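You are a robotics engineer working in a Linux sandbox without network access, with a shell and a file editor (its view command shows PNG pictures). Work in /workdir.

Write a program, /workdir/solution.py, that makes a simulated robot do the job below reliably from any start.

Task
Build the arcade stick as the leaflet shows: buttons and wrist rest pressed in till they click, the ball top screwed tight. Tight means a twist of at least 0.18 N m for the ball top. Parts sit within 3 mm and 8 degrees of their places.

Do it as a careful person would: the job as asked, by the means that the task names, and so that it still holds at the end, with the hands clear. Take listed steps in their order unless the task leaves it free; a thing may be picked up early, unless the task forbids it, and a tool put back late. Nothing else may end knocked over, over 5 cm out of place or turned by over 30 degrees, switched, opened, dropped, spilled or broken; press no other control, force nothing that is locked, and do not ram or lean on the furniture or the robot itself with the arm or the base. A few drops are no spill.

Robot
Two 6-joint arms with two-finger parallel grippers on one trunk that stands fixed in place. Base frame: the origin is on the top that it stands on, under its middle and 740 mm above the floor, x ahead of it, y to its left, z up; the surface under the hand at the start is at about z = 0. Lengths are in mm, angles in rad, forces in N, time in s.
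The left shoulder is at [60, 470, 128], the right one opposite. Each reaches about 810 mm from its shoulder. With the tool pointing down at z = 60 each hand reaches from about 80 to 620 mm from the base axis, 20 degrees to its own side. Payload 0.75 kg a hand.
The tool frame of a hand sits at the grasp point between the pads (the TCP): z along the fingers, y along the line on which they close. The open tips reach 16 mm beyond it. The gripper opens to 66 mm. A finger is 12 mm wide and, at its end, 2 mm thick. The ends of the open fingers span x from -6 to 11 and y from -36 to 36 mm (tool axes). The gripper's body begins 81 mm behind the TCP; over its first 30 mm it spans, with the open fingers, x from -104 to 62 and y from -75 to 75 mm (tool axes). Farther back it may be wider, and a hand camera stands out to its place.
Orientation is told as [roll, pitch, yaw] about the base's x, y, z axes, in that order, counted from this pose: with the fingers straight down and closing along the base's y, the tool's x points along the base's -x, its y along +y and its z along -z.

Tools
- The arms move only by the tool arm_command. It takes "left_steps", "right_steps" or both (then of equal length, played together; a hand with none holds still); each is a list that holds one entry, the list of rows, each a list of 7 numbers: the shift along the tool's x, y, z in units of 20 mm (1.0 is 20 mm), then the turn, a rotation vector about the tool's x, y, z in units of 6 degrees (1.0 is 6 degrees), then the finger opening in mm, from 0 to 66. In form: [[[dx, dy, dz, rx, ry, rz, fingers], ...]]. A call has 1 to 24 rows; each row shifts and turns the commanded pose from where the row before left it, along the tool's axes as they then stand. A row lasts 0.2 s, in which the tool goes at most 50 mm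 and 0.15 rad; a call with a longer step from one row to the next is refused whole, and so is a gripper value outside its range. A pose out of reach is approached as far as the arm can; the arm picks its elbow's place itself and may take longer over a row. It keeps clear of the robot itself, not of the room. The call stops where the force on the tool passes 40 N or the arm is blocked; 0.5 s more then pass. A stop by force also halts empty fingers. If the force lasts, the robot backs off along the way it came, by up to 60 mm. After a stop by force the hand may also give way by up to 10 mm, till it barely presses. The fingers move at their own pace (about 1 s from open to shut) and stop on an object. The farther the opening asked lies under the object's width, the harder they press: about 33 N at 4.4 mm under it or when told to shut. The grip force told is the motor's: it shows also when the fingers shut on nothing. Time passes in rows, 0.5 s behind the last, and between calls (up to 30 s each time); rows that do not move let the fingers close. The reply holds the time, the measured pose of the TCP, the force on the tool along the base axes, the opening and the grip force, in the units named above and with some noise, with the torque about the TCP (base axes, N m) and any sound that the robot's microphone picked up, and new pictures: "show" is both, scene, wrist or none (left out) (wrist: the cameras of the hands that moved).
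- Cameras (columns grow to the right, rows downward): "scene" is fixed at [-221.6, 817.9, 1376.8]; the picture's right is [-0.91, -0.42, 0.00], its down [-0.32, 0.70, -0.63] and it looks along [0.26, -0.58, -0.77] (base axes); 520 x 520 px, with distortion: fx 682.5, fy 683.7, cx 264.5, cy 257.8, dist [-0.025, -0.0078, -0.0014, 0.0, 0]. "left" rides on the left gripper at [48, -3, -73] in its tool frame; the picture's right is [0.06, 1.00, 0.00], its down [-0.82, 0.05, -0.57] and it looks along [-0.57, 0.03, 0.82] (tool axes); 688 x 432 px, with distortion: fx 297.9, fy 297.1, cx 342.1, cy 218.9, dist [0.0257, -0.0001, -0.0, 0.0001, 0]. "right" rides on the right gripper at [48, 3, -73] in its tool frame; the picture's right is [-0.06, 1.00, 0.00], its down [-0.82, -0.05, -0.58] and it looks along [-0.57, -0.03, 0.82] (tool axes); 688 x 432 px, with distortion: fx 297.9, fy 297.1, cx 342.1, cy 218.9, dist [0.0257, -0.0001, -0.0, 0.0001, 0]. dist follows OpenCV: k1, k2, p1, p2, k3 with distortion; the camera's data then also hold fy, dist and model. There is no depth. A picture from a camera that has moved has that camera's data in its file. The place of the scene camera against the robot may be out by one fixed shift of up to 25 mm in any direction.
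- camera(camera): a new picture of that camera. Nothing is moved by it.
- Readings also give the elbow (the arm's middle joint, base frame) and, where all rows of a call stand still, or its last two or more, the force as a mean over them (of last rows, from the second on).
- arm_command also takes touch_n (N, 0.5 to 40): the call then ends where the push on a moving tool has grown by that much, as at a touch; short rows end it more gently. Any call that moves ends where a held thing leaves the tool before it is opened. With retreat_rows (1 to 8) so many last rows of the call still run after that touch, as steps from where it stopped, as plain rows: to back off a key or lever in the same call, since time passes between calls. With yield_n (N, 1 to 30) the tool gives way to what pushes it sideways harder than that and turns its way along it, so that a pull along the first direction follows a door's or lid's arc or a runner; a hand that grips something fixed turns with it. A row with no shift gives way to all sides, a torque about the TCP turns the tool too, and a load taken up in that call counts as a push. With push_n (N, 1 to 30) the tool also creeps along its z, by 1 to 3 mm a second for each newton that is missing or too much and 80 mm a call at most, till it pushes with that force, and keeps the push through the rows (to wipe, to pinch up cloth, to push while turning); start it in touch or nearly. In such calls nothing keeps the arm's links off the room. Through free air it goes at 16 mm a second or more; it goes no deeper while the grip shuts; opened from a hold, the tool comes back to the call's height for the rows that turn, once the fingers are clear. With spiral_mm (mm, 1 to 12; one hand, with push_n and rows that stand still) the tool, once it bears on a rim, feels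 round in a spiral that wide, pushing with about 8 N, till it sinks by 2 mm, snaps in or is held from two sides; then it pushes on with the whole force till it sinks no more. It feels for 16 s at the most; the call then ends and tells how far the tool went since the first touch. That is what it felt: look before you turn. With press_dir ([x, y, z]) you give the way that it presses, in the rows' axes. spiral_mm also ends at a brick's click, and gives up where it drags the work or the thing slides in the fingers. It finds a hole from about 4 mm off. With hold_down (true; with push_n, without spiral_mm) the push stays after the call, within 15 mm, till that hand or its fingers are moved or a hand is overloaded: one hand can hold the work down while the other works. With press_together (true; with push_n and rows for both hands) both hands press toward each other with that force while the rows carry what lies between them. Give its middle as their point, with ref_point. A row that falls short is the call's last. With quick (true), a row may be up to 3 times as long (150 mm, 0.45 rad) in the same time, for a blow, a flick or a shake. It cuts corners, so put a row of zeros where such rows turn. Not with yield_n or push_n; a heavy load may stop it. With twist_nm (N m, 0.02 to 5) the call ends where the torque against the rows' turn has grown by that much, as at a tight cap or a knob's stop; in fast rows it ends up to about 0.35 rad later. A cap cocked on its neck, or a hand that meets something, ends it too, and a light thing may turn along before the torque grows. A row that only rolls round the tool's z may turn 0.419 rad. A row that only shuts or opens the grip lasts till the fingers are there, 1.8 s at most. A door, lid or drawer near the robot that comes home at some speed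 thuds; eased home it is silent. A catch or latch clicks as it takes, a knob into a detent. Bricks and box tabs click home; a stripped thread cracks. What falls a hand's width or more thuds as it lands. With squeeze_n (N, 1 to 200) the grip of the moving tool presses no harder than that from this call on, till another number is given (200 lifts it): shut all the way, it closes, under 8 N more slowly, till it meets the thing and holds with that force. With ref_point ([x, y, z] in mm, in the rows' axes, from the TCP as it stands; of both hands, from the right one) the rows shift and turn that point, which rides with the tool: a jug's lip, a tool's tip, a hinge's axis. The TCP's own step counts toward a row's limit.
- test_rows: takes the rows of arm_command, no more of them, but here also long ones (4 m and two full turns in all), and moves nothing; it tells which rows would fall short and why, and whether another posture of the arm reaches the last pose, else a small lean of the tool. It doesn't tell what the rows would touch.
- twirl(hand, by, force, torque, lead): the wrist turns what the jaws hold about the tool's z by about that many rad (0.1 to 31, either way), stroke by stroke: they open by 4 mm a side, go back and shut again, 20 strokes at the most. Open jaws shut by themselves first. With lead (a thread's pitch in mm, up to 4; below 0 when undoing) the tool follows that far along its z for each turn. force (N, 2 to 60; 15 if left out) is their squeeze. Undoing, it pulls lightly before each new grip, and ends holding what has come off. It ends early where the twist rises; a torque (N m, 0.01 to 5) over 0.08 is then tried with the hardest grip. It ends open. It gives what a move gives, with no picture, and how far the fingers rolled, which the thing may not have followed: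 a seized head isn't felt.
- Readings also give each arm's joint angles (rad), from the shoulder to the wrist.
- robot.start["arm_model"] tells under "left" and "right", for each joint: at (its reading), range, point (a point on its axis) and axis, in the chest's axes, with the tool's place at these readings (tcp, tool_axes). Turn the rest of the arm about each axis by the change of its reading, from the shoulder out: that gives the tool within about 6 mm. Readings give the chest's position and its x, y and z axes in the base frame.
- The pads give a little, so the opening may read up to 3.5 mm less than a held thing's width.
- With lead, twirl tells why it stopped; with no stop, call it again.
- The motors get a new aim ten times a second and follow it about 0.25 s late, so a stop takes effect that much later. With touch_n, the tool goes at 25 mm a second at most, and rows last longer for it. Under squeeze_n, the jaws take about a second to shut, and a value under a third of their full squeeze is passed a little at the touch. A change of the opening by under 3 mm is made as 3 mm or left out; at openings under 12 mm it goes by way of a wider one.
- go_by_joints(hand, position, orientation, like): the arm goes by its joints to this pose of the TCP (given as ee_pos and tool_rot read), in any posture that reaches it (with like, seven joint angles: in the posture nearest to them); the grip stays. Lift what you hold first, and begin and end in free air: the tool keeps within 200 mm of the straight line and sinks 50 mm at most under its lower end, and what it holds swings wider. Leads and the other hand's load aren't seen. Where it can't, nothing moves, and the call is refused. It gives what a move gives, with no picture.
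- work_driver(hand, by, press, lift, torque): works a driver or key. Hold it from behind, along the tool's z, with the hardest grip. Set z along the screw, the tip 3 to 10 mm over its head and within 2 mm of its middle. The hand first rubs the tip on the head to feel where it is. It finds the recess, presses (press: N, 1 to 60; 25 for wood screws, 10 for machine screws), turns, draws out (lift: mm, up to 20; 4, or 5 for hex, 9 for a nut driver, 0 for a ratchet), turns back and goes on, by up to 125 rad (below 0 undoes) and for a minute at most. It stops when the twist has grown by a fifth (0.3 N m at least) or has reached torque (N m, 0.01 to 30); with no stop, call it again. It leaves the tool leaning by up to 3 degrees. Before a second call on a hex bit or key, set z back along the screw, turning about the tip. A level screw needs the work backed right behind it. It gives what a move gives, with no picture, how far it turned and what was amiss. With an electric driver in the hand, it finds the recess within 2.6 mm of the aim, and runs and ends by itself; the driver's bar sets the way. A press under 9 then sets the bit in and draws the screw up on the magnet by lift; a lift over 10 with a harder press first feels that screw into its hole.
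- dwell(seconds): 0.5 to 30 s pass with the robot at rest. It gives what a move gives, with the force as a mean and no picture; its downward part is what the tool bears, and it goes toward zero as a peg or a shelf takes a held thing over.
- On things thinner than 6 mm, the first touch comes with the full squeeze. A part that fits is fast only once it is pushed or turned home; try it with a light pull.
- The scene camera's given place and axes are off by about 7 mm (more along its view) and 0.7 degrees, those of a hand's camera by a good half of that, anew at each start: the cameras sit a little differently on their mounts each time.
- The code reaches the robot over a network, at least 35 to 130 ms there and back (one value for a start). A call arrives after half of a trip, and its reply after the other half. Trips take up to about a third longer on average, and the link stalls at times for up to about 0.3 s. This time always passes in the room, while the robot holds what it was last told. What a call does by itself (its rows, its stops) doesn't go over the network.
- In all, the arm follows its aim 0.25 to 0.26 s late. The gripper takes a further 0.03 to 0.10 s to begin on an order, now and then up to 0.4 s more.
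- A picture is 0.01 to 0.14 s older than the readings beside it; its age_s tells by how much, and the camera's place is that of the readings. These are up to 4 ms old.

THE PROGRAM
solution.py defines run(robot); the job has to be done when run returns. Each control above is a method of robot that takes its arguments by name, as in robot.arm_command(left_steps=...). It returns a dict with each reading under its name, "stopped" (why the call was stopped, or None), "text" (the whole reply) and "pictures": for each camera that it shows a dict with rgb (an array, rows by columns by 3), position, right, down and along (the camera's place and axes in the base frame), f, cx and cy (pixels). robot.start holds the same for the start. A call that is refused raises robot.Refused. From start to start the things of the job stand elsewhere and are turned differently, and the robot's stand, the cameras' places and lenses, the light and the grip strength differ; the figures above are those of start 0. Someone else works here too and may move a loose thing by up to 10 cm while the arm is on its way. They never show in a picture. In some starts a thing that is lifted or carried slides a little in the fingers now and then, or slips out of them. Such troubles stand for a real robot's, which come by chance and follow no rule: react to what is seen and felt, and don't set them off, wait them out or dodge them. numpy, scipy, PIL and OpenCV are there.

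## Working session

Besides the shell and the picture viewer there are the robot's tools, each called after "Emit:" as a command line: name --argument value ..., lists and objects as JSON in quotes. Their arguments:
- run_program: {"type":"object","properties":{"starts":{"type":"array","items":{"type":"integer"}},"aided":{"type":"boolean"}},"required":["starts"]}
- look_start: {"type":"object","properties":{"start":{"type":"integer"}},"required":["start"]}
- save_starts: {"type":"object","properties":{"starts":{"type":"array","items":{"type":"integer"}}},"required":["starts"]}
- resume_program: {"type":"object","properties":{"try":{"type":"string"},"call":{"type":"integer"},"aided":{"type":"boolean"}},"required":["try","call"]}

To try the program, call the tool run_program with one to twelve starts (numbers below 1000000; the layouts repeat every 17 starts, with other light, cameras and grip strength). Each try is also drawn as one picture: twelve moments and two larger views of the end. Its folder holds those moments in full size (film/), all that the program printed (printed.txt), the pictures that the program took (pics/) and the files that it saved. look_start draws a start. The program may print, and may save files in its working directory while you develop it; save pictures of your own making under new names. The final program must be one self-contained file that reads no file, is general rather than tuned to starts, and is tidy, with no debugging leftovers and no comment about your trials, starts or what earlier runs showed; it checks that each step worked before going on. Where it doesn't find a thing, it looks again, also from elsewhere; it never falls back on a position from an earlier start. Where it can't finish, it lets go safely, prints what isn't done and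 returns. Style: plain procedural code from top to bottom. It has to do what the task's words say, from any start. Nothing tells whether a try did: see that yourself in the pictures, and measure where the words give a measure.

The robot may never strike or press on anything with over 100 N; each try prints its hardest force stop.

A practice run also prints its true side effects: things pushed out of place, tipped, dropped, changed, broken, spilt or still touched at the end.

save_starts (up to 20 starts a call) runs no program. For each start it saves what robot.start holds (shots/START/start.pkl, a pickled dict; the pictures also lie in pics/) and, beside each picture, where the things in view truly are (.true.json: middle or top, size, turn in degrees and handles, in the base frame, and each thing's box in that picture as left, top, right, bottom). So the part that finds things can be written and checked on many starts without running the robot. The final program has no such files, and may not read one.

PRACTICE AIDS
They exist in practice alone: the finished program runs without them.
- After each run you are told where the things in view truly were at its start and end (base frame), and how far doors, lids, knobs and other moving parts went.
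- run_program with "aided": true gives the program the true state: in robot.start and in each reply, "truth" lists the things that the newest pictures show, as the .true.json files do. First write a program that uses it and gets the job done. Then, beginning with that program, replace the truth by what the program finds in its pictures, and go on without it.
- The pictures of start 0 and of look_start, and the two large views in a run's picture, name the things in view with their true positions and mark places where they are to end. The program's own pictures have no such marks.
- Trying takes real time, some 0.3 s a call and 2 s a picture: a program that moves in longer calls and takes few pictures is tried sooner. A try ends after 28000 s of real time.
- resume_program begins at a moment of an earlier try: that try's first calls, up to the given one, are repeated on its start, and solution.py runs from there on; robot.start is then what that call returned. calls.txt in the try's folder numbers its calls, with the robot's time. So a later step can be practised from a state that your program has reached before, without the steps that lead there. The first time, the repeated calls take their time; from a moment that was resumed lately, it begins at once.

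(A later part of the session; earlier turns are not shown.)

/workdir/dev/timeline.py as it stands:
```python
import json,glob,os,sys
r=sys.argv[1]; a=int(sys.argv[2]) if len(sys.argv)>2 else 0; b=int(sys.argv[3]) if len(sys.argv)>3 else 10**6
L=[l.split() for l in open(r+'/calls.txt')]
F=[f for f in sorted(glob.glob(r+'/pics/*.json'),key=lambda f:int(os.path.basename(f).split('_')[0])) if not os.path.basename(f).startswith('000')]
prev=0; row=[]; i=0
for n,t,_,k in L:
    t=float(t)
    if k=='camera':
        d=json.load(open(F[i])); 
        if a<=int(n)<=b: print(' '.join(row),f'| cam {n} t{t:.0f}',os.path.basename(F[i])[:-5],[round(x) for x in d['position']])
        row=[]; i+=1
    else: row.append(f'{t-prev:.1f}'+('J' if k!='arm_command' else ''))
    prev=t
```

```bash
cd /workdir && sed -n 1800,2221p solution.py
```

```text
    def ring(image, radius):
        points = centre + np.einsum("nij,kj->nki", frames, radius * spokes(12) + 16.0 * UP)
        return sample(image, project(view, points).reshape(len(frames), -1, 2))

    dark = np.log(np.hstack([ring(red, 0.8), ring(red, 1.8)]).mean(axis=1))
    score = (np.log(np.sort(ring(red, 4.3))[:, 1]) - dark) * (np.sort(ring(red / green, 4.3))[:, 2] > 1.3)
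    if score.max() < 0.25:
        return 0.0, None
    near = frames[:, :, 2] @ frames[score.argmax(), :, 2] > np.cos(0.2)
    weights = near * np.maximum(score - 0.5 * score.max(), 0)
    return score.max(), unit(weights @ frames[:, :, 2])


def inspect_ball(world, part):
    """Shows the held ball to the left camera and notes which way its hole points; tells whether that was seen."""
    right, left, found = world["right"], world["left"], []
    left["grip"] = OPEN
    if not (travel(world, right, SHOWING, part) and still_holds(right, part)
            and travel(world, left, facing(left, SHOWING[:3, 3], PEERING, 185))):
        return False
    view = look(right)
    seen = measure_hold(view, part)
    part["hold"] = part["hold"] if seen is None else seen
    found.append(find_hole(hand_view(view), part["hold"][:3, 3]))
    for roll in (0.0, 2.0, -2.0):
        if move(right, SHOWING @ pose(axes=turn(roll * UP))) and still_holds(right, part):
            view, guess = look(left), tool_pose(right) @ part["hold"]
            ball, ((fit, _),) = fit_part([view], part, guess, (15, 15, 15, 0, 0, 0), (28, 18, 10, 6, 3, 2))
            score, hole = find_hole(view, ball[:3, 3])
            if fit > 15 and hole is not None:
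                found.append((score, tool_pose(right)[:3, :3].T @ hole))
    make_way(world, right)
    if not still_holds(right, part):
        return False
    best = max(found, key=lambda entry: entry[0])[1]
    # An unseen hole may lie under a finger.
    hole = unit(np.array([0.0, 1.0, -0.3])) if best is None else unit(
        sum(score * way for score, way in found if way is not None and angle_between(way, best) < 0.2))
    part["hold"][:3, :3] = turn_onto(UP, -hole)
    return best is not None


# ---------------------------------------------------------------- building

# For each kind: how far above its seat it first meets the case or the lever, and where it is let go.
HEIGHTS = {"arcade button": (16.2, 10.0), "menu button": (16.2, 10.0), "wrist rest": (7.0, 0.5),
           "sleeve": (37.0, 4.0), "dust disc": (37.0, 8.0), "ball top": (10.0, 0.0)}
CLICKING = ("arcade button", "menu button", "wrist rest")
# How far above its seat a button stands when it is cocked in its hole.
COCKED = 8.0
# How the wrist rest is brought to its recess, in the tool frame: drawn back, with its far end dipping.
REST_APPROACH = pose((7, 0, 0), turn((0, 0.03, 0)))


def see_case(world, view, parts):
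    """The case's pose as a close view shows it, or None where it is not about where it was."""
    case, edges, share = fit_case(view, world["case"], (12, 8, 5, 3, 2, 2), parts)
    near = np.linalg.norm(carry(case, BOX_CORNERS) - carry(world["case"], BOX_CORNERS), axis=1).max() < 9
    return case if near and share > 0.58 and len(edges[0]) > 40 else None


def release_room(maps, part, tool):
    """How high over its seat a part is let go, so that the fingers clear its neighbours, and their room there."""
    kind, lowest = part["kind"], HEIGHTS[part["kind"]][1]
    for height in (lowest, lowest + 1.5, lowest + 3) if kind in GROOVES else (lowest,):
        room = room_for(maps, carry(shifted(tool, height * UP), hand_points(breadth(kind, part["hold"]) + 8)))
        if room > 0:
            break
    return height, room


def seat_options(world, part):
    """The poses of the right hand that would hold a part in its seat, the best first."""
    arm, kind, hold, maps, options = world["right"], part["kind"], part["hold"], map_heights(world, part), []
    (entry, lowest), yaws, view = HEIGHTS[kind], YAWS, make_view(arm, arm["lens"])
    clear = clear_of_fingers(view) & ~cover(view, [(kind, view["tool"] @ hold)])
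    points, _, names = case_edges()
    points = points[~np.isin(names, [other["edges"] for other in world["parts"] if other["built"]])]
    if kind == "wrist rest":
        yaws = yaw_of(world["case"]) - yaw_of(pose(axes=upright_axes(hold, 0.0)) @ hold) + np.array([0, np.pi])
    for yaw in yaws:
        axes = upright_axes(hold, yaw)
        tool = pose(carry(world["case"], part["seat"]) - axes @ hold[:3, 3], axes)
        (release, room), cost = release_room(maps, part, tool), ease(arm, shifted(tool, (entry + 25) * UP))
        if room > 0 and cost is not None:
            camera = shifted(tool, (entry + 15) * UP) @ arm["mount"]
            shown = inside(clear, project(view, carry(world["case"], points), camera))
            options.append((cost + release - lowest + CRAMPED[min(room + 2, 6)] - min(shown.sum(), 180) / 45, tool))
    return [tool for _, tool in sorted(options, key=lambda option: option[0])]


def line_up(world, part):
    """Carries a part over its seat and looks at both; gives the tool's pose that seats it, or None."""
    arm, kind, unseen = world["right"], part["kind"], 0
    for attempt in range(4):
        options = seat_options(world, part)
        if not options:
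            return None
        tool = options[min(2 * attempt, len(options) - 1)]
        arrived = travel(world, arm, shifted(tool, (HEIGHTS[kind][0] + 15 + 25 * unseen) * UP), part)
        if not still_holds(arm, part):
            return None
        if not arrived:
            continue
        view = look(arm)
        hold = measure_hold(view, part)
        if hold is None:
            return None
        part["hold"], case = hold, see_case(world, view, world["parts"])
        if not can_build(world, arm, kind, hold, 0.06):
            return None
        if case is not None:
            axes = turn_onto(tool[:3, :3] @ hold[:3, 2], UP) @ tool[:3, :3]
            if kind == "wrist rest":
                axes = turn(UP * wrapped(2 * (yaw_of(case) - yaw_of(pose(axes=axes) @ hold))) / 2) @ axes
            return pose(carry(case, part["seat"]) - axes @ hold[:3, 3], axes)
        unseen += 1
        if unseen == 2:
            world["case lost"] = True
            return None
    return None


def feel_for_seat(arm):
    """Pushes a part that bears on a rim down; where it does not give, the hand feels round for the seat."""
    before = tool_pose(arm)[2, 3]
    push_along(arm, [(0, 0)] * 4, push_n=8)
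    if before - tool_pose(arm)[2, 3] > 3:
        push_along(arm, [(0, 0)] * 6, push_n=8)
    else:
        push_along(arm, [(0, 0)] * 2, push_n=8, spiral_mm=4)


def slide_in(arm):
    """Works the far end of the wrist rest into the recess, then slides it along until the recess's end stops it."""
    wiggle, start = [(0, 1.5), (0, 1.5), (0, -2), (0, -2), (0, -2), (0, 1.5), (0, 1.5)], tool_pose(arm)
    push_along(arm, [(0, 0)] * 3 + wiggle + [(-2, 0)] * 6, push_n=5)
    for slid in range(12, 30, 3):
        if arm["force"] @ start[:3, 0] > 16 or slid + (inverse(start) @ tool_pose(arm))[0, 3] > 15:
            break
        push_along(arm, [(-1.5, 0)] * 2, push_n=5)
    push_along(arm, [(2, 0)] * 3 + wiggle + [(0, 0)], push_n=5)


def insert(world, part, tool):
    """Lowers a lined-up part into its seat and, if it goes in, lets go."""
    arm, entry = world["right"], HEIGHTS[part["kind"]][0]
    release = release_room(map_heights(world, part), part, tool)[0]
    start = tool @ REST_APPROACH if part is world["rest"] else tool
    move(arm, shifted(start, (entry + 12) * UP), 15)
    settle(arm, shifted(start, (entry + 4) * UP), 0.3)
    down = lower(arm, start, entry + 1.5, release)
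    if part is world["rest"]:
        slide_in(arm)
    elif not down and still_holds(arm, part):
        feel_for_seat(arm)
    if not still_holds(arm, part) or tool_pose(arm)[2, 3] - tool[2, 3] > release + 2.2:
        withdraw(arm, (entry + 15) * UP)
        return
    set_grip(arm, arm["width"] + 9)
    part["hold"] = None
    withdraw(arm, (tool[2, 3] + entry + 30 - tool_pose(arm)[2, 3]) * UP)


def wears_sleeve(view, case):
    """Whether the bright steel collar below the lever's stud is covered, and so darker than the case."""
    lever, shade = case @ pose(LEVER), log_shade(view)
    ways = spokes(36)[spokes(36) @ unit(carry(inverse(lever), view["camera"][:3, 3]) * (1, 1, 0)) > -0.3]
    collar, top = (sample(shade, project(view, carry(lever, ring))) for ring in (4 * ways + 25 * UP, 19 * spokes(24)))
    return collar.mean() < np.median(top)


def is_seated(world, view, part):
    """Whether a view shows a part in its seat, where a button may also stand cocked."""
    case = see_case(world, view, [dict(other, built=True) if other is part else other for other in world["parts"]])
    if case is None:
        return False
    world["case close by"], view["blocks"], best = case, (), 0.4
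    if part["kind"] == "sleeve":
        return wears_sleeve(view, case)
    for height in (0.0, COCKED) if part["kind"] in GROOVES else (max(part["proud"], 0),):
        seat = case @ pose(part["seat"] + height * UP)
        slack, spans = ((2, 2, 2, 10, 10, 0), (14, 9)) if height == COCKED else ((3, 3, 1, 0, 0, 0), ())
        if part is world["rest"]:
            slack, spans = (10, 10, 0.5, 0, 0, 0), (24, 12)
        frame, ((fit, shown),) = fit_part([view], part, seat, slack, (*spans, 6, 4, 2.5))
        if shown > 10 and best < min(fit / shown, 0.5) and np.linalg.norm((frame - seat)[:3, 3]) < 3:
            part["proud"], best = height, fit / shown
    return best > 0.4


def in_own_seat(world, part):
    """Whether a part that was found lies upright at its seat."""
    return np.linalg.norm(part["frame"][:3, 3] - carry(world["case"], part["seat"])) < 8 and part["frame"][2, 2] > 0.9


def level_disc(world):
    """Strokes down a dust disc that may hang askew on the lever, with a finger on each side of the sleeve."""
    arm = world["right"]
    axes = turn_onto(tool_pose(arm)[:3, 2], -UP) @ tool_pose(arm)[:3, :3]
    tool, arm["grip"] = pose(carry(world["case"], LEVER) - axes @ CLOSED_TIPS, axes), 17.0
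    over_it = move(arm, shifted(tool, 50 * UP), 15) and settle(arm, shifted(tool, 45 * UP), 0.8)
    if over_it and not lower(arm, tool, 42.5, 20.0):
        push_along(arm, [(0, 0)] * 2, push_n=3, spiral_mm=3)
    withdraw(arm, 35 * UP)
    set_grip(arm, OPEN)


def clicked(arm):
    """Whether a part has been heard to snap home."""
    return any("snap" in sound or "click" in sound for sound in arm["heard"])


def press(world, part):
    """Presses the part below the hand home with the closed fingers; tells whether it clicked."""
    arm = world["right"]
    if clicked(arm):
        return True
    spot = carry(world["case close by"], part["seat"] + CLOUDS[part["kind"]][:, 2].max() * UP)
    axes = tool_pose(arm)[:3, :3]
    tool = pose(spot - axes @ CLOSED_TIPS, axes)
    set_grip(arm, 0)
    top, most = 1.5 * part["proud"], 33 if part is world["rest"] else 22
    if move(arm, shifted(tool, (top + 12) * UP), 10) and settle(arm, shifted(tool, (top + 4) * UP), 0.8, 4):
        for depth in np.arange(-top, 20, 1.6):
            if clicked(arm) or not move(arm, shifted(tool, -depth * UP), 2, False) or arm["force"][2] > most:
                break
    withdraw(arm, 35 * UP)
    return clicked(arm)


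# ---------------------------------------------------------------- screwing the ball on

# The wrist's angles at the start and at the end of a stroke.
STROKE_START, STROKE_END = -2.6, 2.1
# The thread's pitch, and how far above its seat the ball lies on the thread's start.
THREAD_PITCH, THREAD_START = 1.0, 5.3
# How many turns more than the thread has are tried.
LOST_TURNS = 10
# The twist beyond the wrist's friction to which the ball is turned, in N m: half as much again as tight.
TIGHT = 0.27
# How the ball is held once it is on its thread.
CENTRED = pose((0, 0, 7), TOOL_DOWN)


def twist(arm, hold, angle, **options):
    """Turns the hand clockwise about the ball, along the thread if it grips; tells whether nothing stopped it."""
    ball, sink = forward(arm, arm["aim"])[0] @ hold, THREAD_PITCH / (2 * np.pi) * (arm["grip"] == 0)
    frames = [ball @ pose(-share * sink * UP, turn(-share * UP)) @ inverse(hold)
              for share in np.linspace(0, angle, int(abs(angle) / (0.25 if hold is CENTRED else 0.14)) + 2)]
    arm["aim"] = solve_joints(arm, frames[-1], arm["aim"] + angle * np.eye(6)[5])
    return send(arm, rows_along(frames, arm["grip"]) + still_rows(arm, 1), **options)


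def stroke(arm, part, hold, frictions):
    """Turns the gripped ball on by a stroke and lets go; tells whether its twist showed it to be tight."""
    before, shown = arm["joints"][5], 0
    if twist(arm, hold, max(STROKE_END - before, 0.1), twist_nm=0.12):
        frictions.append(arm["twist"])
    else:
        for _ in range(14):
            if shown < 2 and arm["width"] > 30 and arm["joints"][5] < STROKE_END + 0.7:
                twist(arm, hold, 0.05)
                part["twist"] = arm["twist"] - max(np.median(frictions), 0.05)
                shown = shown + 1 if part["twist"] > TIGHT else 0
    part["proud"] -= THREAD_PITCH * (arm["joints"][5] - before) / (2 * np.pi)
    set_grip(arm, 48)
    return shown == 2


def set_on_stud(world, part, tool):
    """Lowers the lined-up ball onto the stud and, if it goes on, gives it a first turn and lets go."""
    arm, entry, hold = world["right"], HEIGHTS["ball top"][0], part["hold"]
    part["proud"] = 0.0
    move(arm, shifted(tool, (entry + 12) * UP))
    for aside in (0 * UP, 0 * UP, *1.4 * spokes(4)):
        place = shifted(tool, aside)
        settle(arm, shifted(place, (entry + 4) * UP), 0.3)
        if lower(arm, place, entry + 1.5, 0.0, 10.0) or not still_holds(arm, part):
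            break
        if tool_pose(arm)[2, 3] - tool[2, 3] < THREAD_START + 2.5:
            part["hold"], part["proud"] = None, THREAD_START
            stroke(arm, part, hold, [0.05])
            break
        move(arm, shifted(place, (entry + 7) * UP), 3, False)
    withdraw(arm, 35 * UP)


def see_ball(view, part, middle):
    """The middle of the ball on the lever, whose height is known, as a view shows it; None if it is not seen."""
    ball, ((fit, shown),) = fit_part([view], part, pose(middle), (8, 8, 3, 0, 0, 0), (24, 14, 8, 4, 2))
    return at_height(view, project(view, ball[:3, 3]), middle[2])[0] if fit > 0.3 * shown > 3 else None


def screw_home(world, part):
    """Screws the ball below the hand on, gripping it anew by sight for each stroke; tells whether it is tight."""
    arm, frictions, tight = world["right"], [0.05], False
    spot = carry(world["case close by"], part["seat"])
    upright = turn_onto(tool_pose(arm)[:3, 2], -UP) @ tool_pose(arm)[:3, :3]
    joints = posture(arm, pose(spot + 40 * UP, upright))
    axes = turn(((arm["joints"] if joints is None else joints)[5] - STROKE_START) * UP) @ upright
    move(arm, pose(spot + 40 * UP, axes))
    for _ in range(16):
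        middle = see_ball(look(arm), part, spot + max(part["proud"], 0) * UP)
        if middle is None or not settle(arm, pose(middle + CENTRED[2, 3] * UP, axes), 0.7, 8):
            break
        spot[:2] = middle[:2]
        set_grip(arm, 0)
        tight = stroke(arm, part, CENTRED, frictions)
        if tight:
            break
        if arm["adrift"]:
            withdraw(arm, 30 * UP)
        twist(arm, CENTRED, STROKE_START - arm["joints"][5])
    set_grip(arm, OPEN)
    withdraw(arm, 35 * UP)
    if part["proud"] < -LOST_TURNS * THREAD_PITCH and not tight:
        raise Unfinished("the ball top turns on without getting tight")
    return tight and part["proud"] < 1


# ---------------------------------------------------------------- the job

def install(world, part):
    """Puts the part that the right hand holds in its seat; tells whether it left the hand there."""
    arm, is_ball = world["right"], part["kind"] == "ball top"
    if is_ball and not (inspect_ball(world, part) and can_build(world, arm, "ball top", part["hold"], 0.06)):
        return False
    tool = line_up(world, part)
    if tool is not None:
        (set_on_stud if is_ball else insert)(world, part, tool)
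    return part["hold"] is None and np.hypot(*(tool_pose(arm)[:3, 3] - carry(world["case"], part["seat"]))[:2]) < 30


def make_fast(world, part):
    """Makes sure that a part lies in its seat, and presses or screws it home; tells whether it is built in."""
    arm, kind = world["right"], part["kind"]
    seat = carry(world["case"], part["seat"])
    make_way(world, arm)
    set_grip(arm, OPEN)
    places = [pose(seat + 65 * UP + aside * axes[:, 0], axes)
              for aside in (0, 30) for axes in map(tool_axes, YAWS[::3])]
    places = sorted((place for place in places if ease(arm, place) is not None), key=lambda place: ease(arm, place))
    over_it, efforts = np.linalg.norm(tool_pose(arm)[:3, 3] - seat) < 90, 0
    for place in [None] * int(over_it) + places[:5:2]:
        if place is not None and not travel(world, arm, place):
            continue
        if is_seated(world, look(arm), part):
            if screw_home(world, part) if kind == "ball top" else kind not in CLICKING or press(world, part):
                return True
            efforts, arm["grip"] = efforts + 1, OPEN
            if efforts == 2 and kind != "ball top":
                break
        elif kind == "dust disc":
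            level_disc(world)
    part["last seen"] = seat
    return False


def build_in(world, part):
    """Takes a part, by way of the table where it must change hands or be righted, and builds it in."""
    world["right"]["heard"].clear()
    for attempt in range(31):
        if world["case lost"]:
            find_case_again(world)
        elif attempt % 8 == 7:
            # What keeps failing may be another thing that looks like the part.
            look_all_over(world, VARIATIONS[-1 - attempt // 8])
        if part["frame"] is None:
            search(world, part)
            if in_own_seat(world, part) and make_fast(world, part):
                return
            if in_own_seat(world, part) and part["kind"] not in CLICKING:
                part["frame"] = None
                continue
        on_top = [other for other in world["parts"] if part is world["rest"] and other is not part
                  and other["frame"] is not None and beyond_edge(part["frame"], REST_HALF, other["frame"][:3, 3]) < 2]
        taken = on_top[0] if on_top else part
        arm = fetch(world, taken)
        if arm is None:
            continue
        if taken is part and can_build(world, arm, part["kind"], part["hold"]) and install(world, part):
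            if make_fast(world, part):
                return
        put_away(world, arm, taken)
    raise Unfinished(f"the {part['name']} could not be built in")


def look_round(world):
    """Calibrates the arms and maps the table."""
    views, world["case"] = survey(world["right"], world["left"])
    world["clutter"], wall = map_clutter(views, world["case"])
    world["right"]["elbow limit"] = wall - 90
    world["board"] = find_board(world, views)
    find_parts(world, views, world["parts"])


def let_go(arm):
    """Opens a hand, low over whatever is under it if it still holds a part, and parks it."""
    if arm["grip"] == 0 and arm["width"] > 5:
        move(arm, shifted(tool_pose(arm), (17 - tool_pose(arm)[2, 3]) * UP), 5, touch_n=8)
    set_grip(arm, OPEN)
    withdraw(arm, 30 * UP)
    park(arm)


def run(robot):
    """Builds the arcade stick, and says so or says what is not done."""
    parts = list_parts()
    world = {"right": make_arm(robot, "right"), "left": make_arm(robot, "left"), "case lost": False, "parts": parts,
             "rest": next(part for part in parts if part["kind"] == "wrist rest")}
    try:
        look_round(world)
        for part in parts:
            build_in(world, part)
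            part["built"], part["frame"] = True, None
    except (Unfinished, robot.Refused) as trouble:
        print(f"Stopped: {trouble}. Not built in: {', '.join(part['name'] for part in parts if not part['built'])}.")
    else:
        print(f"The arcade stick is built. The ball top is tight at {parts[-1]['twist']:.2f} N m.")
    for arm in (world["right"], world["left"]):
        let_go(arm)
```

```bash
cd /workdir; python3 dev/timeline.py runs/066_start242 | head -70; echo; python3 dev/timeline.py runs/066_start243 | wc -l; ls runs/066_start242/film runs/066_start242; cat dev/mont.py
```

```text
0.8J 0.8J 1.6 2.8 | cam 5 t6 006_right [346, -158, 354]
1.3 | cam 7 t8 008_right [346, -91, 350]
1.8 | cam 9 t9 010_right [218, -216, 354]
1.8 | cam 11 t11 013_right [150, -216, 354]
1.9 | cam 13 t13 015_right [190, -108, 355]
2.0 | cam 15 t15 017_right [192, -329, 354]
4.5 | cam 17 t20 020_right [316, -547, 222]
4.6 | cam 19 t25 022_right [54, -129, 216]
3.2 | cam 21 t28 025_right [291, -238, 270]
3.2 4.9 | cam 24 t36 029_left [262, 246, 353]
1.8 | cam 26 t38 031_left [261, 166, 353]
1.5 | cam 28 t40 033_left [210, 96, 353]
1.8 | cam 30 t42 036_left [196, 14, 351]
5.0 | cam 32 t47 039_left [307, 16, 213]
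2.6 | cam 34 t50 041_left [109, -77, 218]
1.5 | cam 36 t51 043_left [226, -67, 184]
3.7 10.8 | cam 39 t66 048_right [103, -60, 213]
3.9 | cam 41 t70 050_right [346, -160, 355]
1.3 | cam 43 t71 053_right [344, -87, 354]
1.8 | cam 45 t73 055_right [218, -217, 355]
1.8 | cam 47 t75 057_right [150, -218, 354]
1.9 | cam 49 t77 060_right [187, -107, 355]
2.0 | cam 51 t79 062_right [192, -325, 358]
4.4 | cam 53 t84 065_right [318, -580, 219]
4.7 | cam 55 t88 067_right [59, -158, 216]
3.2 | cam 57 t92 070_right [294, -270, 271]
3.2 4.9 | cam 60 t100 074_left [262, 249, 354]
1.9 | cam 62 t102 076_left [260, 168, 352]
1.4 | cam 64 t103 078_left [212, 96, 357]
1.8 | cam 66 t105 081_left [197, 15, 350]
5.3 | cam 68 t110 083_left [311, -13, 212]
1.5 | cam 70 t112 086_left [197, -39, 210]
1.6 | cam 72 t114 088_left [204, -42, 217]
3.4 5.6 | cam 75 t123 092_right [49, -174, 213]
14.3 | cam 77 t137 095_right [27, -92, 154]
1.1 2.4 1.2 1.6 1.8 1.6 3.2 1.4 | cam 86 t152 105_right [382, -252, 178]
1.1 1.0 1.0 1.0 1.1 1.4 1.2 1.0 1.0 1.0 1.4 2.2 1.6 | cam 100 t168 121_right [382, -252, 191]
2.1 1.6 1.4 1.1 1.4 1.2 1.0 1.0 2.2 4.2 | cam 111 t185 134_right [218, -19, 143]
1.1 2.4 1.2 1.6 2.0 1.6 3.2 1.4 | cam 120 t200 144_right [396, -333, 165]
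1.1 1.0 1.0 1.1 1.0 1.0 1.0 1.2 1.0 1.2 1.2 1.0 1.4 2.2 1.8 | cam 136 t218 162_right [395, -332, 180]
2.1 1.6 1.4 1.1 1.0 1.6 1.0 1.2 1.2 2.2 2.2 2.8 1.4 | cam 150 t239 178_right [313, -4, 141]
1.1 2.0 1.2 1.8 1.7 1.6 2.2 1.5 3.1 1.4 | cam 161 t257 190_right [285, -343, 159]
1.2 1.0 1.0 1.0 1.2 1.0 1.0 1.0 1.0 1.4 2.0 1.6 | cam 174 t271 204_right [284, -343, 175]
2.1 1.6 1.4 1.0 1.2 1.0 1.0 1.0 1.0 2.3 2.0 2.2 1.5 | cam 188 t291 219_right [304, -124, 146]
1.0 2.2 1.4 1.0 1.6 2.0 1.5 2.5 1.4 | cam 198 t305 230_right [333, -394, 165]
1.1 1.0 1.0 1.1 1.0 1.4 1.2 1.0 1.0 1.0 1.4 2.0 1.6 | cam 212 t321 245_right [335, -394, 180]
2.1 1.6 1.4 1.0 1.4 1.0 1.0 2.0 1.7 2.8 1.5 | cam 224 t339 258_right [402, -79, 140]
1.0 2.2 1.4 1.3 2.0 1.6 1.8 1.3 3.0 1.0 | cam 235 t356 270_right [329, -441, 159]
1.2 1.0 1.1 1.0 1.2 1.0 1.0 1.0 1.0 1.4 2.1 1.6 | cam 248 t370 284_right [330, -445, 175]
2.1 1.6 1.5 1.4 1.0 1.0 1.0 2.2 1.7 3.5 1.6 | cam 260 t389 297_right [401, -20, 116]
1.0 2.3 1.2 1.8 1.0 1.0 1.6 1.8 1.6 3.3 1.2 | cam 272 t407 310_right [228, -346, 140]
1.1 1.0 1.1 1.0 1.0 1.0 1.4 1.0 1.0 1.2 1.1 1.5 2.0 1.6 | cam 287 t424 325_right [227, -347, 154]
2.6 1.6 1.4 1.0 1.6 1.0 2.0 4.6 | cam 296 t440 335_right [190, -33, 144]
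1.0 2.8 1.3 1.5 2.3 1.3 3.0 1.0 | cam 305 t454 345_right [285, -382, 167]
1.2 1.0 1.0 1.0 1.4 1.0 1.1 1.4 2.0 1.7 | cam 316 t467 356_right [287, -383, 179]
2.1 1.4 1.2 1.5 1.0 1.0 2.2 3.0 | cam 325 t481 366_right [116, -356, 145]
1.1 2.2 1.2 1.0 1.2 1.6 1.8 1.3 2.1 1.0 | cam 336 t495 377_right [318, -425, 167]
1.1 1.0 1.0 1.0 1.0 1.0 1.1 1.0 1.4 1.0 1.0 1.0 1.0 1.4 2.0 1.7 | cam 353 t514 395_right [319, -424, 182]
2.2 1.6 1.2 1.2 1.0 1.0 1.0 2.2 2.4 1.0 | cam 364 t529 406_right [465, -243, 141]
1.0 2.2 1.3 1.6 2.0 1.5 2.2 1.2 | cam 373 t542 416_right [249, -337, 160]
1.2 1.0 1.0 1.0 1.0 1.0 1.1 1.0 1.2 1.0 1.0 1.4 1.0 3.8 1.0 1.1 1.0 1.0 2.8 1.4 2.0 0.8J 1.6 | cam 397 t573 441_right [247, -321, 178]
2.1 1.4 1.4 1.3 1.2 1.0 2.0 3.7 1.8 0.8J 1.1 1.8 0.8J 1.2 | cam 412 t594 457_right [147, -398, 146]
1.1 2.4 1.2 1.6 1.8 1.3 2.2 | cam 420 t606 465_right [295, -253, 203]
1.2 1.0 1.0 1.0 1.8 1.0 1.2 1.0 1.3 1.2 1.2 1.2 1.2 1.0 1.0 1.0 1.0 1.1 1.1 1.4 2.8 1.8 | cam 443 t634 489_right [297, -250, 220]
3.6 | cam 445 t637 491_right [372, -523, 164]
1.1 2.2 1.2 1.6 2.1 1.3 2.4 1.0 | cam 454 t650 500_right [297, -248, 187]
1.2 1.0 1.0 1.0 1.2 1.2 1.0 1.1 1.2 1.1 1.2 1.0 1.4 1.0 1.0 1.2 1.0 1.4 2.7 1.4 | cam 475 t675 522_right [297, -249, 203]
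3.3 1.0 | cam 478 t679 525_right [119, -271, 139]
1.1 2.2 1.2 1.6 1.8 3.1 4.5 | cam 486 t695 534_right [281, -71, 259]
1.0 | cam 488 t696 536_left [406, 162, 260]

131
runs/066_start242:
calls.txt
film
film.png
pics
printed.txt
solution.py

runs/066_start242/film:
00_0s.png
01_42s.png
02_71s.png
03_112s.png
04_172s.png
05_238s.png
06_294s.png
07_406s.png
08_560s.png
09_727s.png
10_809s.png
11_902s.png
import sys
from PIL import Image
# usage: mont.py out cols scale rot files...
out,cols,scale,rot=sys.argv[1],int(sys.argv[2]),float(sys.argv[3]),int(sys.argv[4])
ims=[Image.open(f).convert('RGB').rotate(rot) for f in sys.argv[5:]]
ims=[i.resize((int(i.width*scale),int(i.height*scale)),Image.LANCZOS) for i in ims]
w=max(i.width for i in ims);h=max(i.height for i in ims)
m=Image.new('RGB',(w*cols,h*((len(ims)+cols-1)//cols)))
for k,i in enumerate(ims): m.paste(i,(w*(k%cols),h*(k//cols)))
m.save(out)
```

View /workdir/runs/066_start242/film.png

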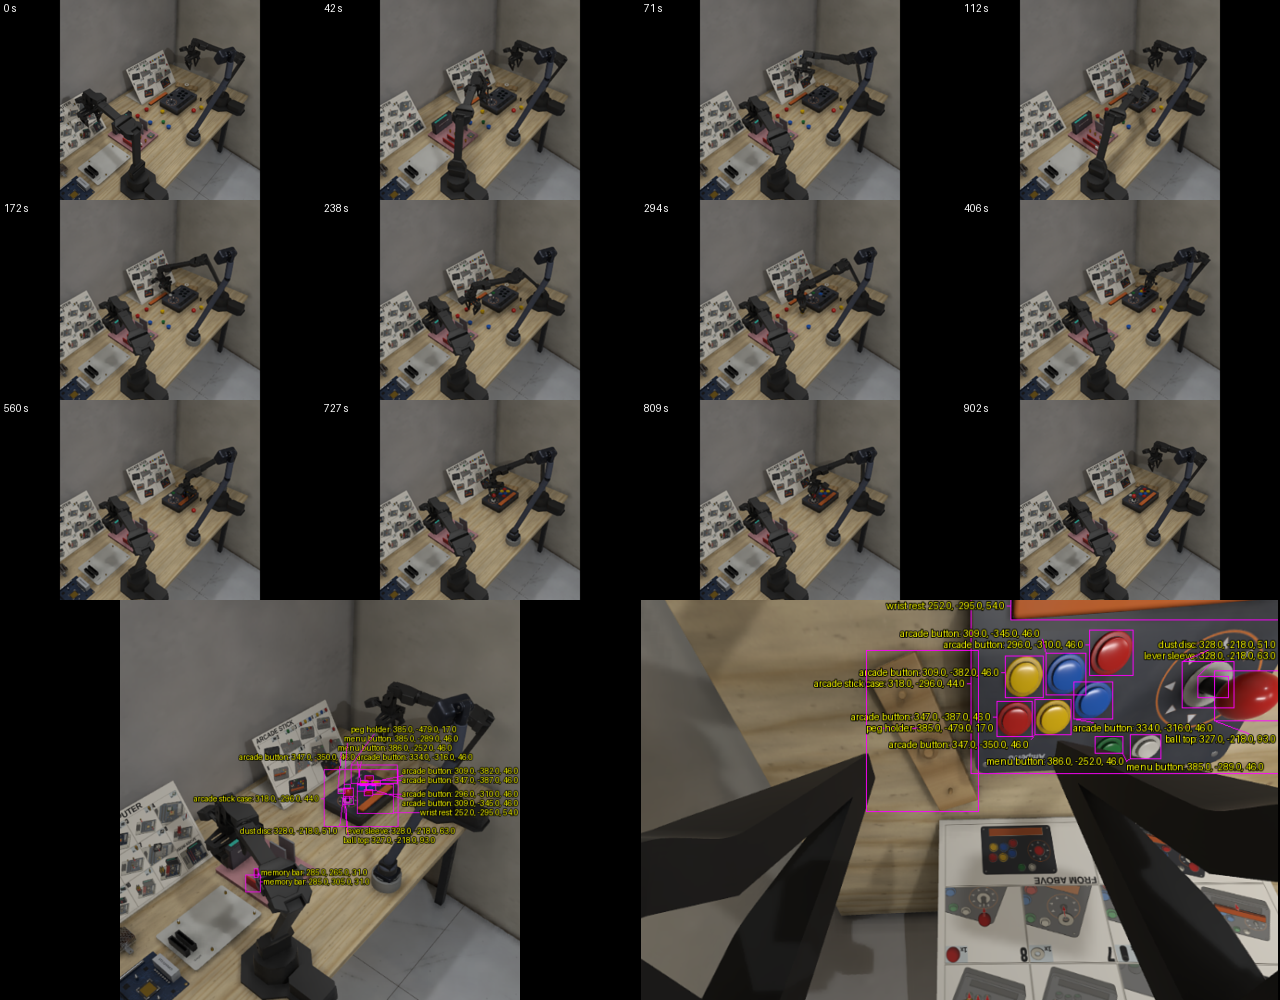

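```bash
cd /workdir && python3 dev/timeline.py runs/066_start243 | cut -c1-150 | head -220
```

```text
0.8J 0.9J 2.8 2.9 | cam 5 t8 006_right [345, -157, 353]
1.2 | cam 7 t9 008_right [345, -88, 352]
1.8 | cam 9 t11 010_right [218, -216, 352]
1.9 | cam 11 t13 013_right [149, -217, 352]
1.9 | cam 13 t15 015_right [187, -107, 353]
2.1 | cam 15 t17 017_right [186, -331, 353]
5.0 | cam 17 t22 020_right [324, -483, 221]
4.7 | cam 19 t27 022_right [117, -57, 358]
2.5 | cam 21 t30 025_right [55, -190, 206]
2.7 4.8 | cam 24 t38 029_left [263, 249, 354]
1.9 | cam 26 t40 032_left [260, 169, 355]
1.4 | cam 28 t41 034_left [210, 99, 355]
1.9 | cam 30 t43 036_left [194, 18, 353]
5.5 | cam 32 t49 039_left [319, 79, 218]
1.9 | cam 34 t51 041_left [195, -46, 200]
1.7 | cam 36 t53 043_left [207, 102, 216]
3.6 6.2 | cam 39 t63 048_right [76, -120, 198]
15.0 | cam 41 t78 051_right [282, 37, 108]
1.1 2.2 1.3 1.3 1.2 1.1 1.6 2.1 1.7 3.1 1.2 | cam 53 t96 066_right [241, -328, 132]
1.2 1.1 1.2 1.3 1.1 1.0 1.1 1.4 2.1 1.6 | cam 64 t109 079_right [240, -328, 149]
2.2 1.4 1.5 1.5 1.0 2.1 3.5 | cam 72 t122 089_right [322, -89, 142]
1.1 2.3 1.3 1.1 1.7 2.1 1.6 2.2 1.5 | cam 82 t138 101_right [194, -288, 162]
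1.2 1.0 1.1 1.3 1.1 1.0 1.1 1.0 1.3 2.1 1.6 | cam 94 t152 114_right [194, -290, 180]
2.2 1.6 1.5 1.5 1.0 1.1 2.1 3.4 3.0 1.4 | cam 105 t171 127_left [413, 202, 152]
1.1 2.2 1.3 1.7 2.0 | cam 111 t179 134_left [410, 206, 135]
1.7 2.9 1.2 1.9 1.0 1.3 1.5 1.4 2.5 5.2 4.1 | cam 123 t204 149_right [101, 1, 140]
1.1 2.5 1.2 1.7 2.1 1.1 2.3 | cam 131 t216 158_right [158, -244, 164]
1.2 1.1 1.0 1.1 1.1 1.0 1.1 1.1 1.3 1.1 1.2 1.1 1.1 1.4 2.1 1.6 | cam 148 t236 176_right [157, -246, 182]
2.1 1.7 1.5 1.5 1.0 1.1 2.0 4.0 | cam 157 t251 186_right [229, -22, 144]
1.6 2.9 1.3 1.7 1.2 1.7 1.8 1.4 2.4 1.1 | cam 168 t268 198_right [137, -273, 167]
1.2 1.1 1.1 1.1 1.1 1.4 1.1 1.0 1.1 1.1 1.5 2.0 1.7 | cam 182 t285 214_right [136, -275, 182]
2.1 1.7 1.5 1.4 1.1 1.0 2.1 2.0 2.3 1.4 | cam 193 t302 226_right [350, -214, 144]
1.1 1.0 1.3 | cam 197 t305 230_right [320, -223, 143]
1.3 2.0 | cam 200 t309 233_right [363, -216, 242]
2.5 | cam 202 t311 235_right [387, -241, 243]
4.1 | cam 204 t315 237_right [374, -277, 144]
1.2 2.6 1.3 1.6 2.1 1.4 2.7 1.1 | cam 213 t330 247_right [83, -262, 162]
1.2 1.1 1.1 1.0 1.1 1.6 1.1 1.3 1.1 1.0 1.5 2.0 1.7 | cam 227 t346 262_right [83, -263, 178]
2.2 1.4 1.6 1.4 1.1 1.1 2.1 3.5 3.3 | cam 237 t364 273_left [455, 147, 147]
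1.2 2.4 1.5 1.0 1.7 2.2 | cam 244 t374 281_left [457, 141, 128]
1.9 2.7 1.3 1.8 1.3 1.2 1.3 1.4 2.5 5.2 4.0 | cam 256 t399 294_right [176, -24, 141]
1.6 2.8 1.3 1.1 1.0 1.7 2.0 1.4 2.0 1.1 | cam 267 t416 305_right [202, -223, 164]
1.2 1.1 1.0 1.1 1.0 1.1 1.0 1.3 1.1 1.0 1.1 1.5 2.0 1.7 | cam 282 t433 321_right [202, -224, 177]
2.2 1.5 1.2 1.5 1.2 1.1 1.0 2.3 4.0 | cam 292 t449 332_right [188, 38, 121]
1.6 2.9 1.2 2.1 2.1 1.4 2.9 1.1 | cam 301 t464 342_right [99, -227, 145]
1.2 1.1 1.1 1.0 1.1 1.0 1.1 1.5 1.0 1.1 1.1 1.0 1.5 2.1 1.4 | cam 317 t483 358_right [100, -226, 162]
2.2 1.7 1.3 1.4 1.3 2.1 3.8 | cam 325 t497 367_right [311, -5, 118]
1.2 2.9 1.5 1.1 1.7 1.4 2.1 1.4 2.8 1.1 | cam 336 t514 379_right [63, -233, 147]
1.3 1.0 1.1 1.0 1.1 1.0 1.1 1.0 1.3 1.0 1.1 1.0 1.1 1.5 2.1 1.7 | cam 353 t534 396_right [62, -234, 162]
2.2 1.7 1.3 1.5 1.0 2.1 4.4 | cam 361 t548 405_right [513, -150, 238]
5.7 2.6 | cam 364 t556 408_right [496, -90, 233]
7.0 2.5 | cam 367 t566 411_right [515, -149, 240]
5.7 2.5 | cam 370 t574 415_right [496, -90, 233]
6.8 2.5 | cam 373 t584 418_right [515, -150, 240]
5.6 2.4 | cam 376 t592 421_right [496, -90, 234]
6.8 2.4 | cam 379 t601 424_right [515, -150, 238]
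5.5 2.4 | cam 382 t609 428_right [495, -90, 234]
6.7 2.5 | cam 385 t619 431_right [514, -150, 240]
5.5 2.5 | cam 388 t627 434_right [496, -90, 234]
6.6 2.5 | cam 391 t636 437_right [514, -150, 238]
5.6 2.4 | cam 394 t644 441_right [495, -90, 234]
4.6 2.9 | cam 397 t652 444_left [238, 282, 323]
2.1 | cam 399 t654 446_left [231, 201, 328]
1.5 | cam 401 t656 448_left [146, 182, 332]
2.0 | cam 403 t658 450_left [162, 50, 336]
3.1 3.8 | cam 406 t665 453_right [337, -140, 322]
1.2 | cam 408 t666 455_right [338, -70, 320]
1.9 | cam 410 t668 457_right [152, -139, 323]
1.9 | cam 412 t670 459_right [170, -72, 320]
2.1 | cam 414 t673 461_right [159, -293, 326]
8.5 | cam 416 t681 464_right [512, -150, 238]
5.5 2.5 | cam 419 t689 467_right [496, -90, 234]
6.7 2.4 | cam 422 t699 470_right [514, -151, 240]
5.5 2.5 | cam 425 t707 473_right [495, -90, 235]
7.0 2.5 | cam 428 t716 476_right [513, -150, 238]
5.6 2.5 | cam 431 t725 480_right [494, -91, 234]
6.7 2.5 | cam 434 t734 483_right [513, -150, 240]
5.5 2.4 | cam 437 t742 486_right [495, -90, 234]
6.9 2.4 | cam 440 t752 489_right [513, -150, 237]
5.6 2.4 | cam 443 t760 492_right [495, -90, 234]
6.6 2.5 | cam 446 t769 496_right [513, -150, 242]
5.6 2.5 | cam 449 t777 499_right [495, -90, 235]
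6.8 2.5 | cam 452 t786 502_right [513, -151, 238]
5.6 2.4 | cam 455 t794 505_right [494, -90, 234]
4.7 1.8 | cam 458 t801 508_left [292, 208, 331]
1.8 | cam 460 t803 510_left [301, 129, 335]
1.5 | cam 462 t805 512_left [250, 72, 340]
1.9 | cam 464 t807 515_left [243, -15, 335]
3.3 2.3 | cam 467 t813 518_right [365, -196, 324]
1.2 | cam 469 t814 520_right [366, -126, 323]
2.1 | cam 471 t816 522_right [223, -266, 324]
1.9 | cam 473 t818 524_right [158, -278, 325]
1.9 | cam 475 t820 526_right [222, -152, 322]
2.1 | cam 477 t823 528_right [229, -371, 327]
8.5 1.7 2.4 1.3 1.1 1.2 3.9 2.8 0.8J 1.7 5.5 2.3 | cam 490 t856 542_right [514, -152, 237]
5.5 2.5 | cam 493 t864 545_right [497, -92, 231]
3.1 1.7 | cam 496 t869 548_right [482, -63, 125]
1.1 2.5 2.0 1.3 1.5 2.0 | cam 503 t880 555_right [483, -72, 109]
3.1 4.2 2.1 1.9 1.3 1.3 1.5 1.4 2.3 1.3 | cam 514 t900 567_right [429, -462, 136]
1.1 2.2 1.3 1.1 1.2 1.7 1.9 1.5 3.2 1.5 | cam 525 t917 578_right [150, -134, 161]
1.2 1.0 1.1 1.0 1.1 1.0 1.1 1.1 3.8 1.1 1.1 1.0 1.1 1.0 2.9 2.3 2.2 0.9J 1.7 | cam 545 t945 598_right [166, -132, 183]
2.2 1.5 1.6 1.1 1.5 1.1 1.2 1.1 1.1 1.0 1.1 1.1 2.4 1.9 2.3 1.9 | cam 562 t969 616_right [356, -194, 128]
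2.3 | cam 564 t972 618_right [364, -186, 145]
1.5 2.5 1.3 1.6 2.1 1.3 1.9 | cam 572 t984 626_right [241, -186, 201]
1.2 1.1 1.1 1.0 1.1 1.0 1.1 1.0 1.1 1.3 1.2 1.1 1.0 1.3 1.0 1.1 1.0 1.1 1.2 1.1 1.0 1.1 1.1 1.5 2.9 1.9 | cam 599 t1016 654_right [241, -185, 215]
3.5 | cam 601 t1019 656_right [246, -395, 157]
1.1 2.3 1.3 1.0 1.7 1.9 1.3 2.1 | cam 610 t1032 665_right [260, -229, 185]
1.3 1.0 1.1 1.1 1.4 1.7 1.1 1.2 1.1 1.0 1.1 1.1 1.2 1.1 1.0 1.3 1.1 1.0 1.5 2.6 1.5 | cam 632 t1059 688_right [259, -230, 200]
3.8 | cam 634 t1063 690_right [288, -475, 139]
4.3 | cam 636 t1067 692_right [362, -522, 135]
1.2 2.3 1.2 1.7 1.9 | cam 642 t1076 698_right [362, -521, 121]
6.8 1.8 1.3 1.1 2.4 1.4 2.3 1.7 5.4 1.7 1.7 | cam 654 t1103 710_right [434, -395, 141]
1.5 | cam 656 t1105 712_right [438, -396, 144]
1.2 2.3 1.2 1.7 1.9 | cam 662 t1114 719_right [461, -410, 138]
13.3 2.1 1.0 1.1 1.5 1.4 2.3 1.3 3.7 1.3 | cam 673 t1143 730_right [481, -440, 147]
1.2 2.4 1.9 1.6 2.1 | cam 679 t1152 736_right [459, -431, 132]
4.6 2.0 1.1 1.3 1.5 1.4 2.3 2.8 | cam 688 t1169 746_right [424, -436, 138]
1.1 2.5 1.3 1.0 1.1 1.6 1.9 3.9 4.5 | cam 698 t1188 756_right [284, -81, 260]
1.1 | cam 700 t1189 758_left [421, 162, 262]
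4.0 | cam 702 t1194 760_left [421, 162, 263]
5.6 1.9 | cam 705 t1201 763_left [422, 161, 263]
4.6 4.2 | cam 708 t1210 766_right [258, -230, 190]
1.2 1.0 1.1 1.1 1.0 1.5 1.3 1.0 1.1 4.8 2.8 2.0 1.5 | cam 722 t1232 781_right [272, -142, 206]
5.6 2.8 | cam 725 t1240 784_right [338, -173, 202]
1.7 1.0 1.7 4.7 1.4 4.7 | cam 732 t1256 791_right [337, -175, 173]
1.1 1.6 4.7 1.8 4.7 | cam 738 t1270 797_right [335, -175, 175]
1.1 1.1 1.2 1.7 5.4 1.5 4.6 | cam 746 t1286 805_right [337, -176, 176]
1.3 1.7 4.6 1.5 4.6 | cam 752 t1300 812_right [336, -174, 172]
1.0 1.5 5.1 1.4 4.7 | cam 758 t1314 818_right [338, -176, 172]
1.1 1.3 1.1 1.5 4.6 2.3 4.7 | cam 766 t1331 826_right [336, -178, 169]
1.1 1.0 1.1 1.1 1.4 5.1 1.4 4.7 | cam 775 t1348 835_right [336, -178, 170]
```

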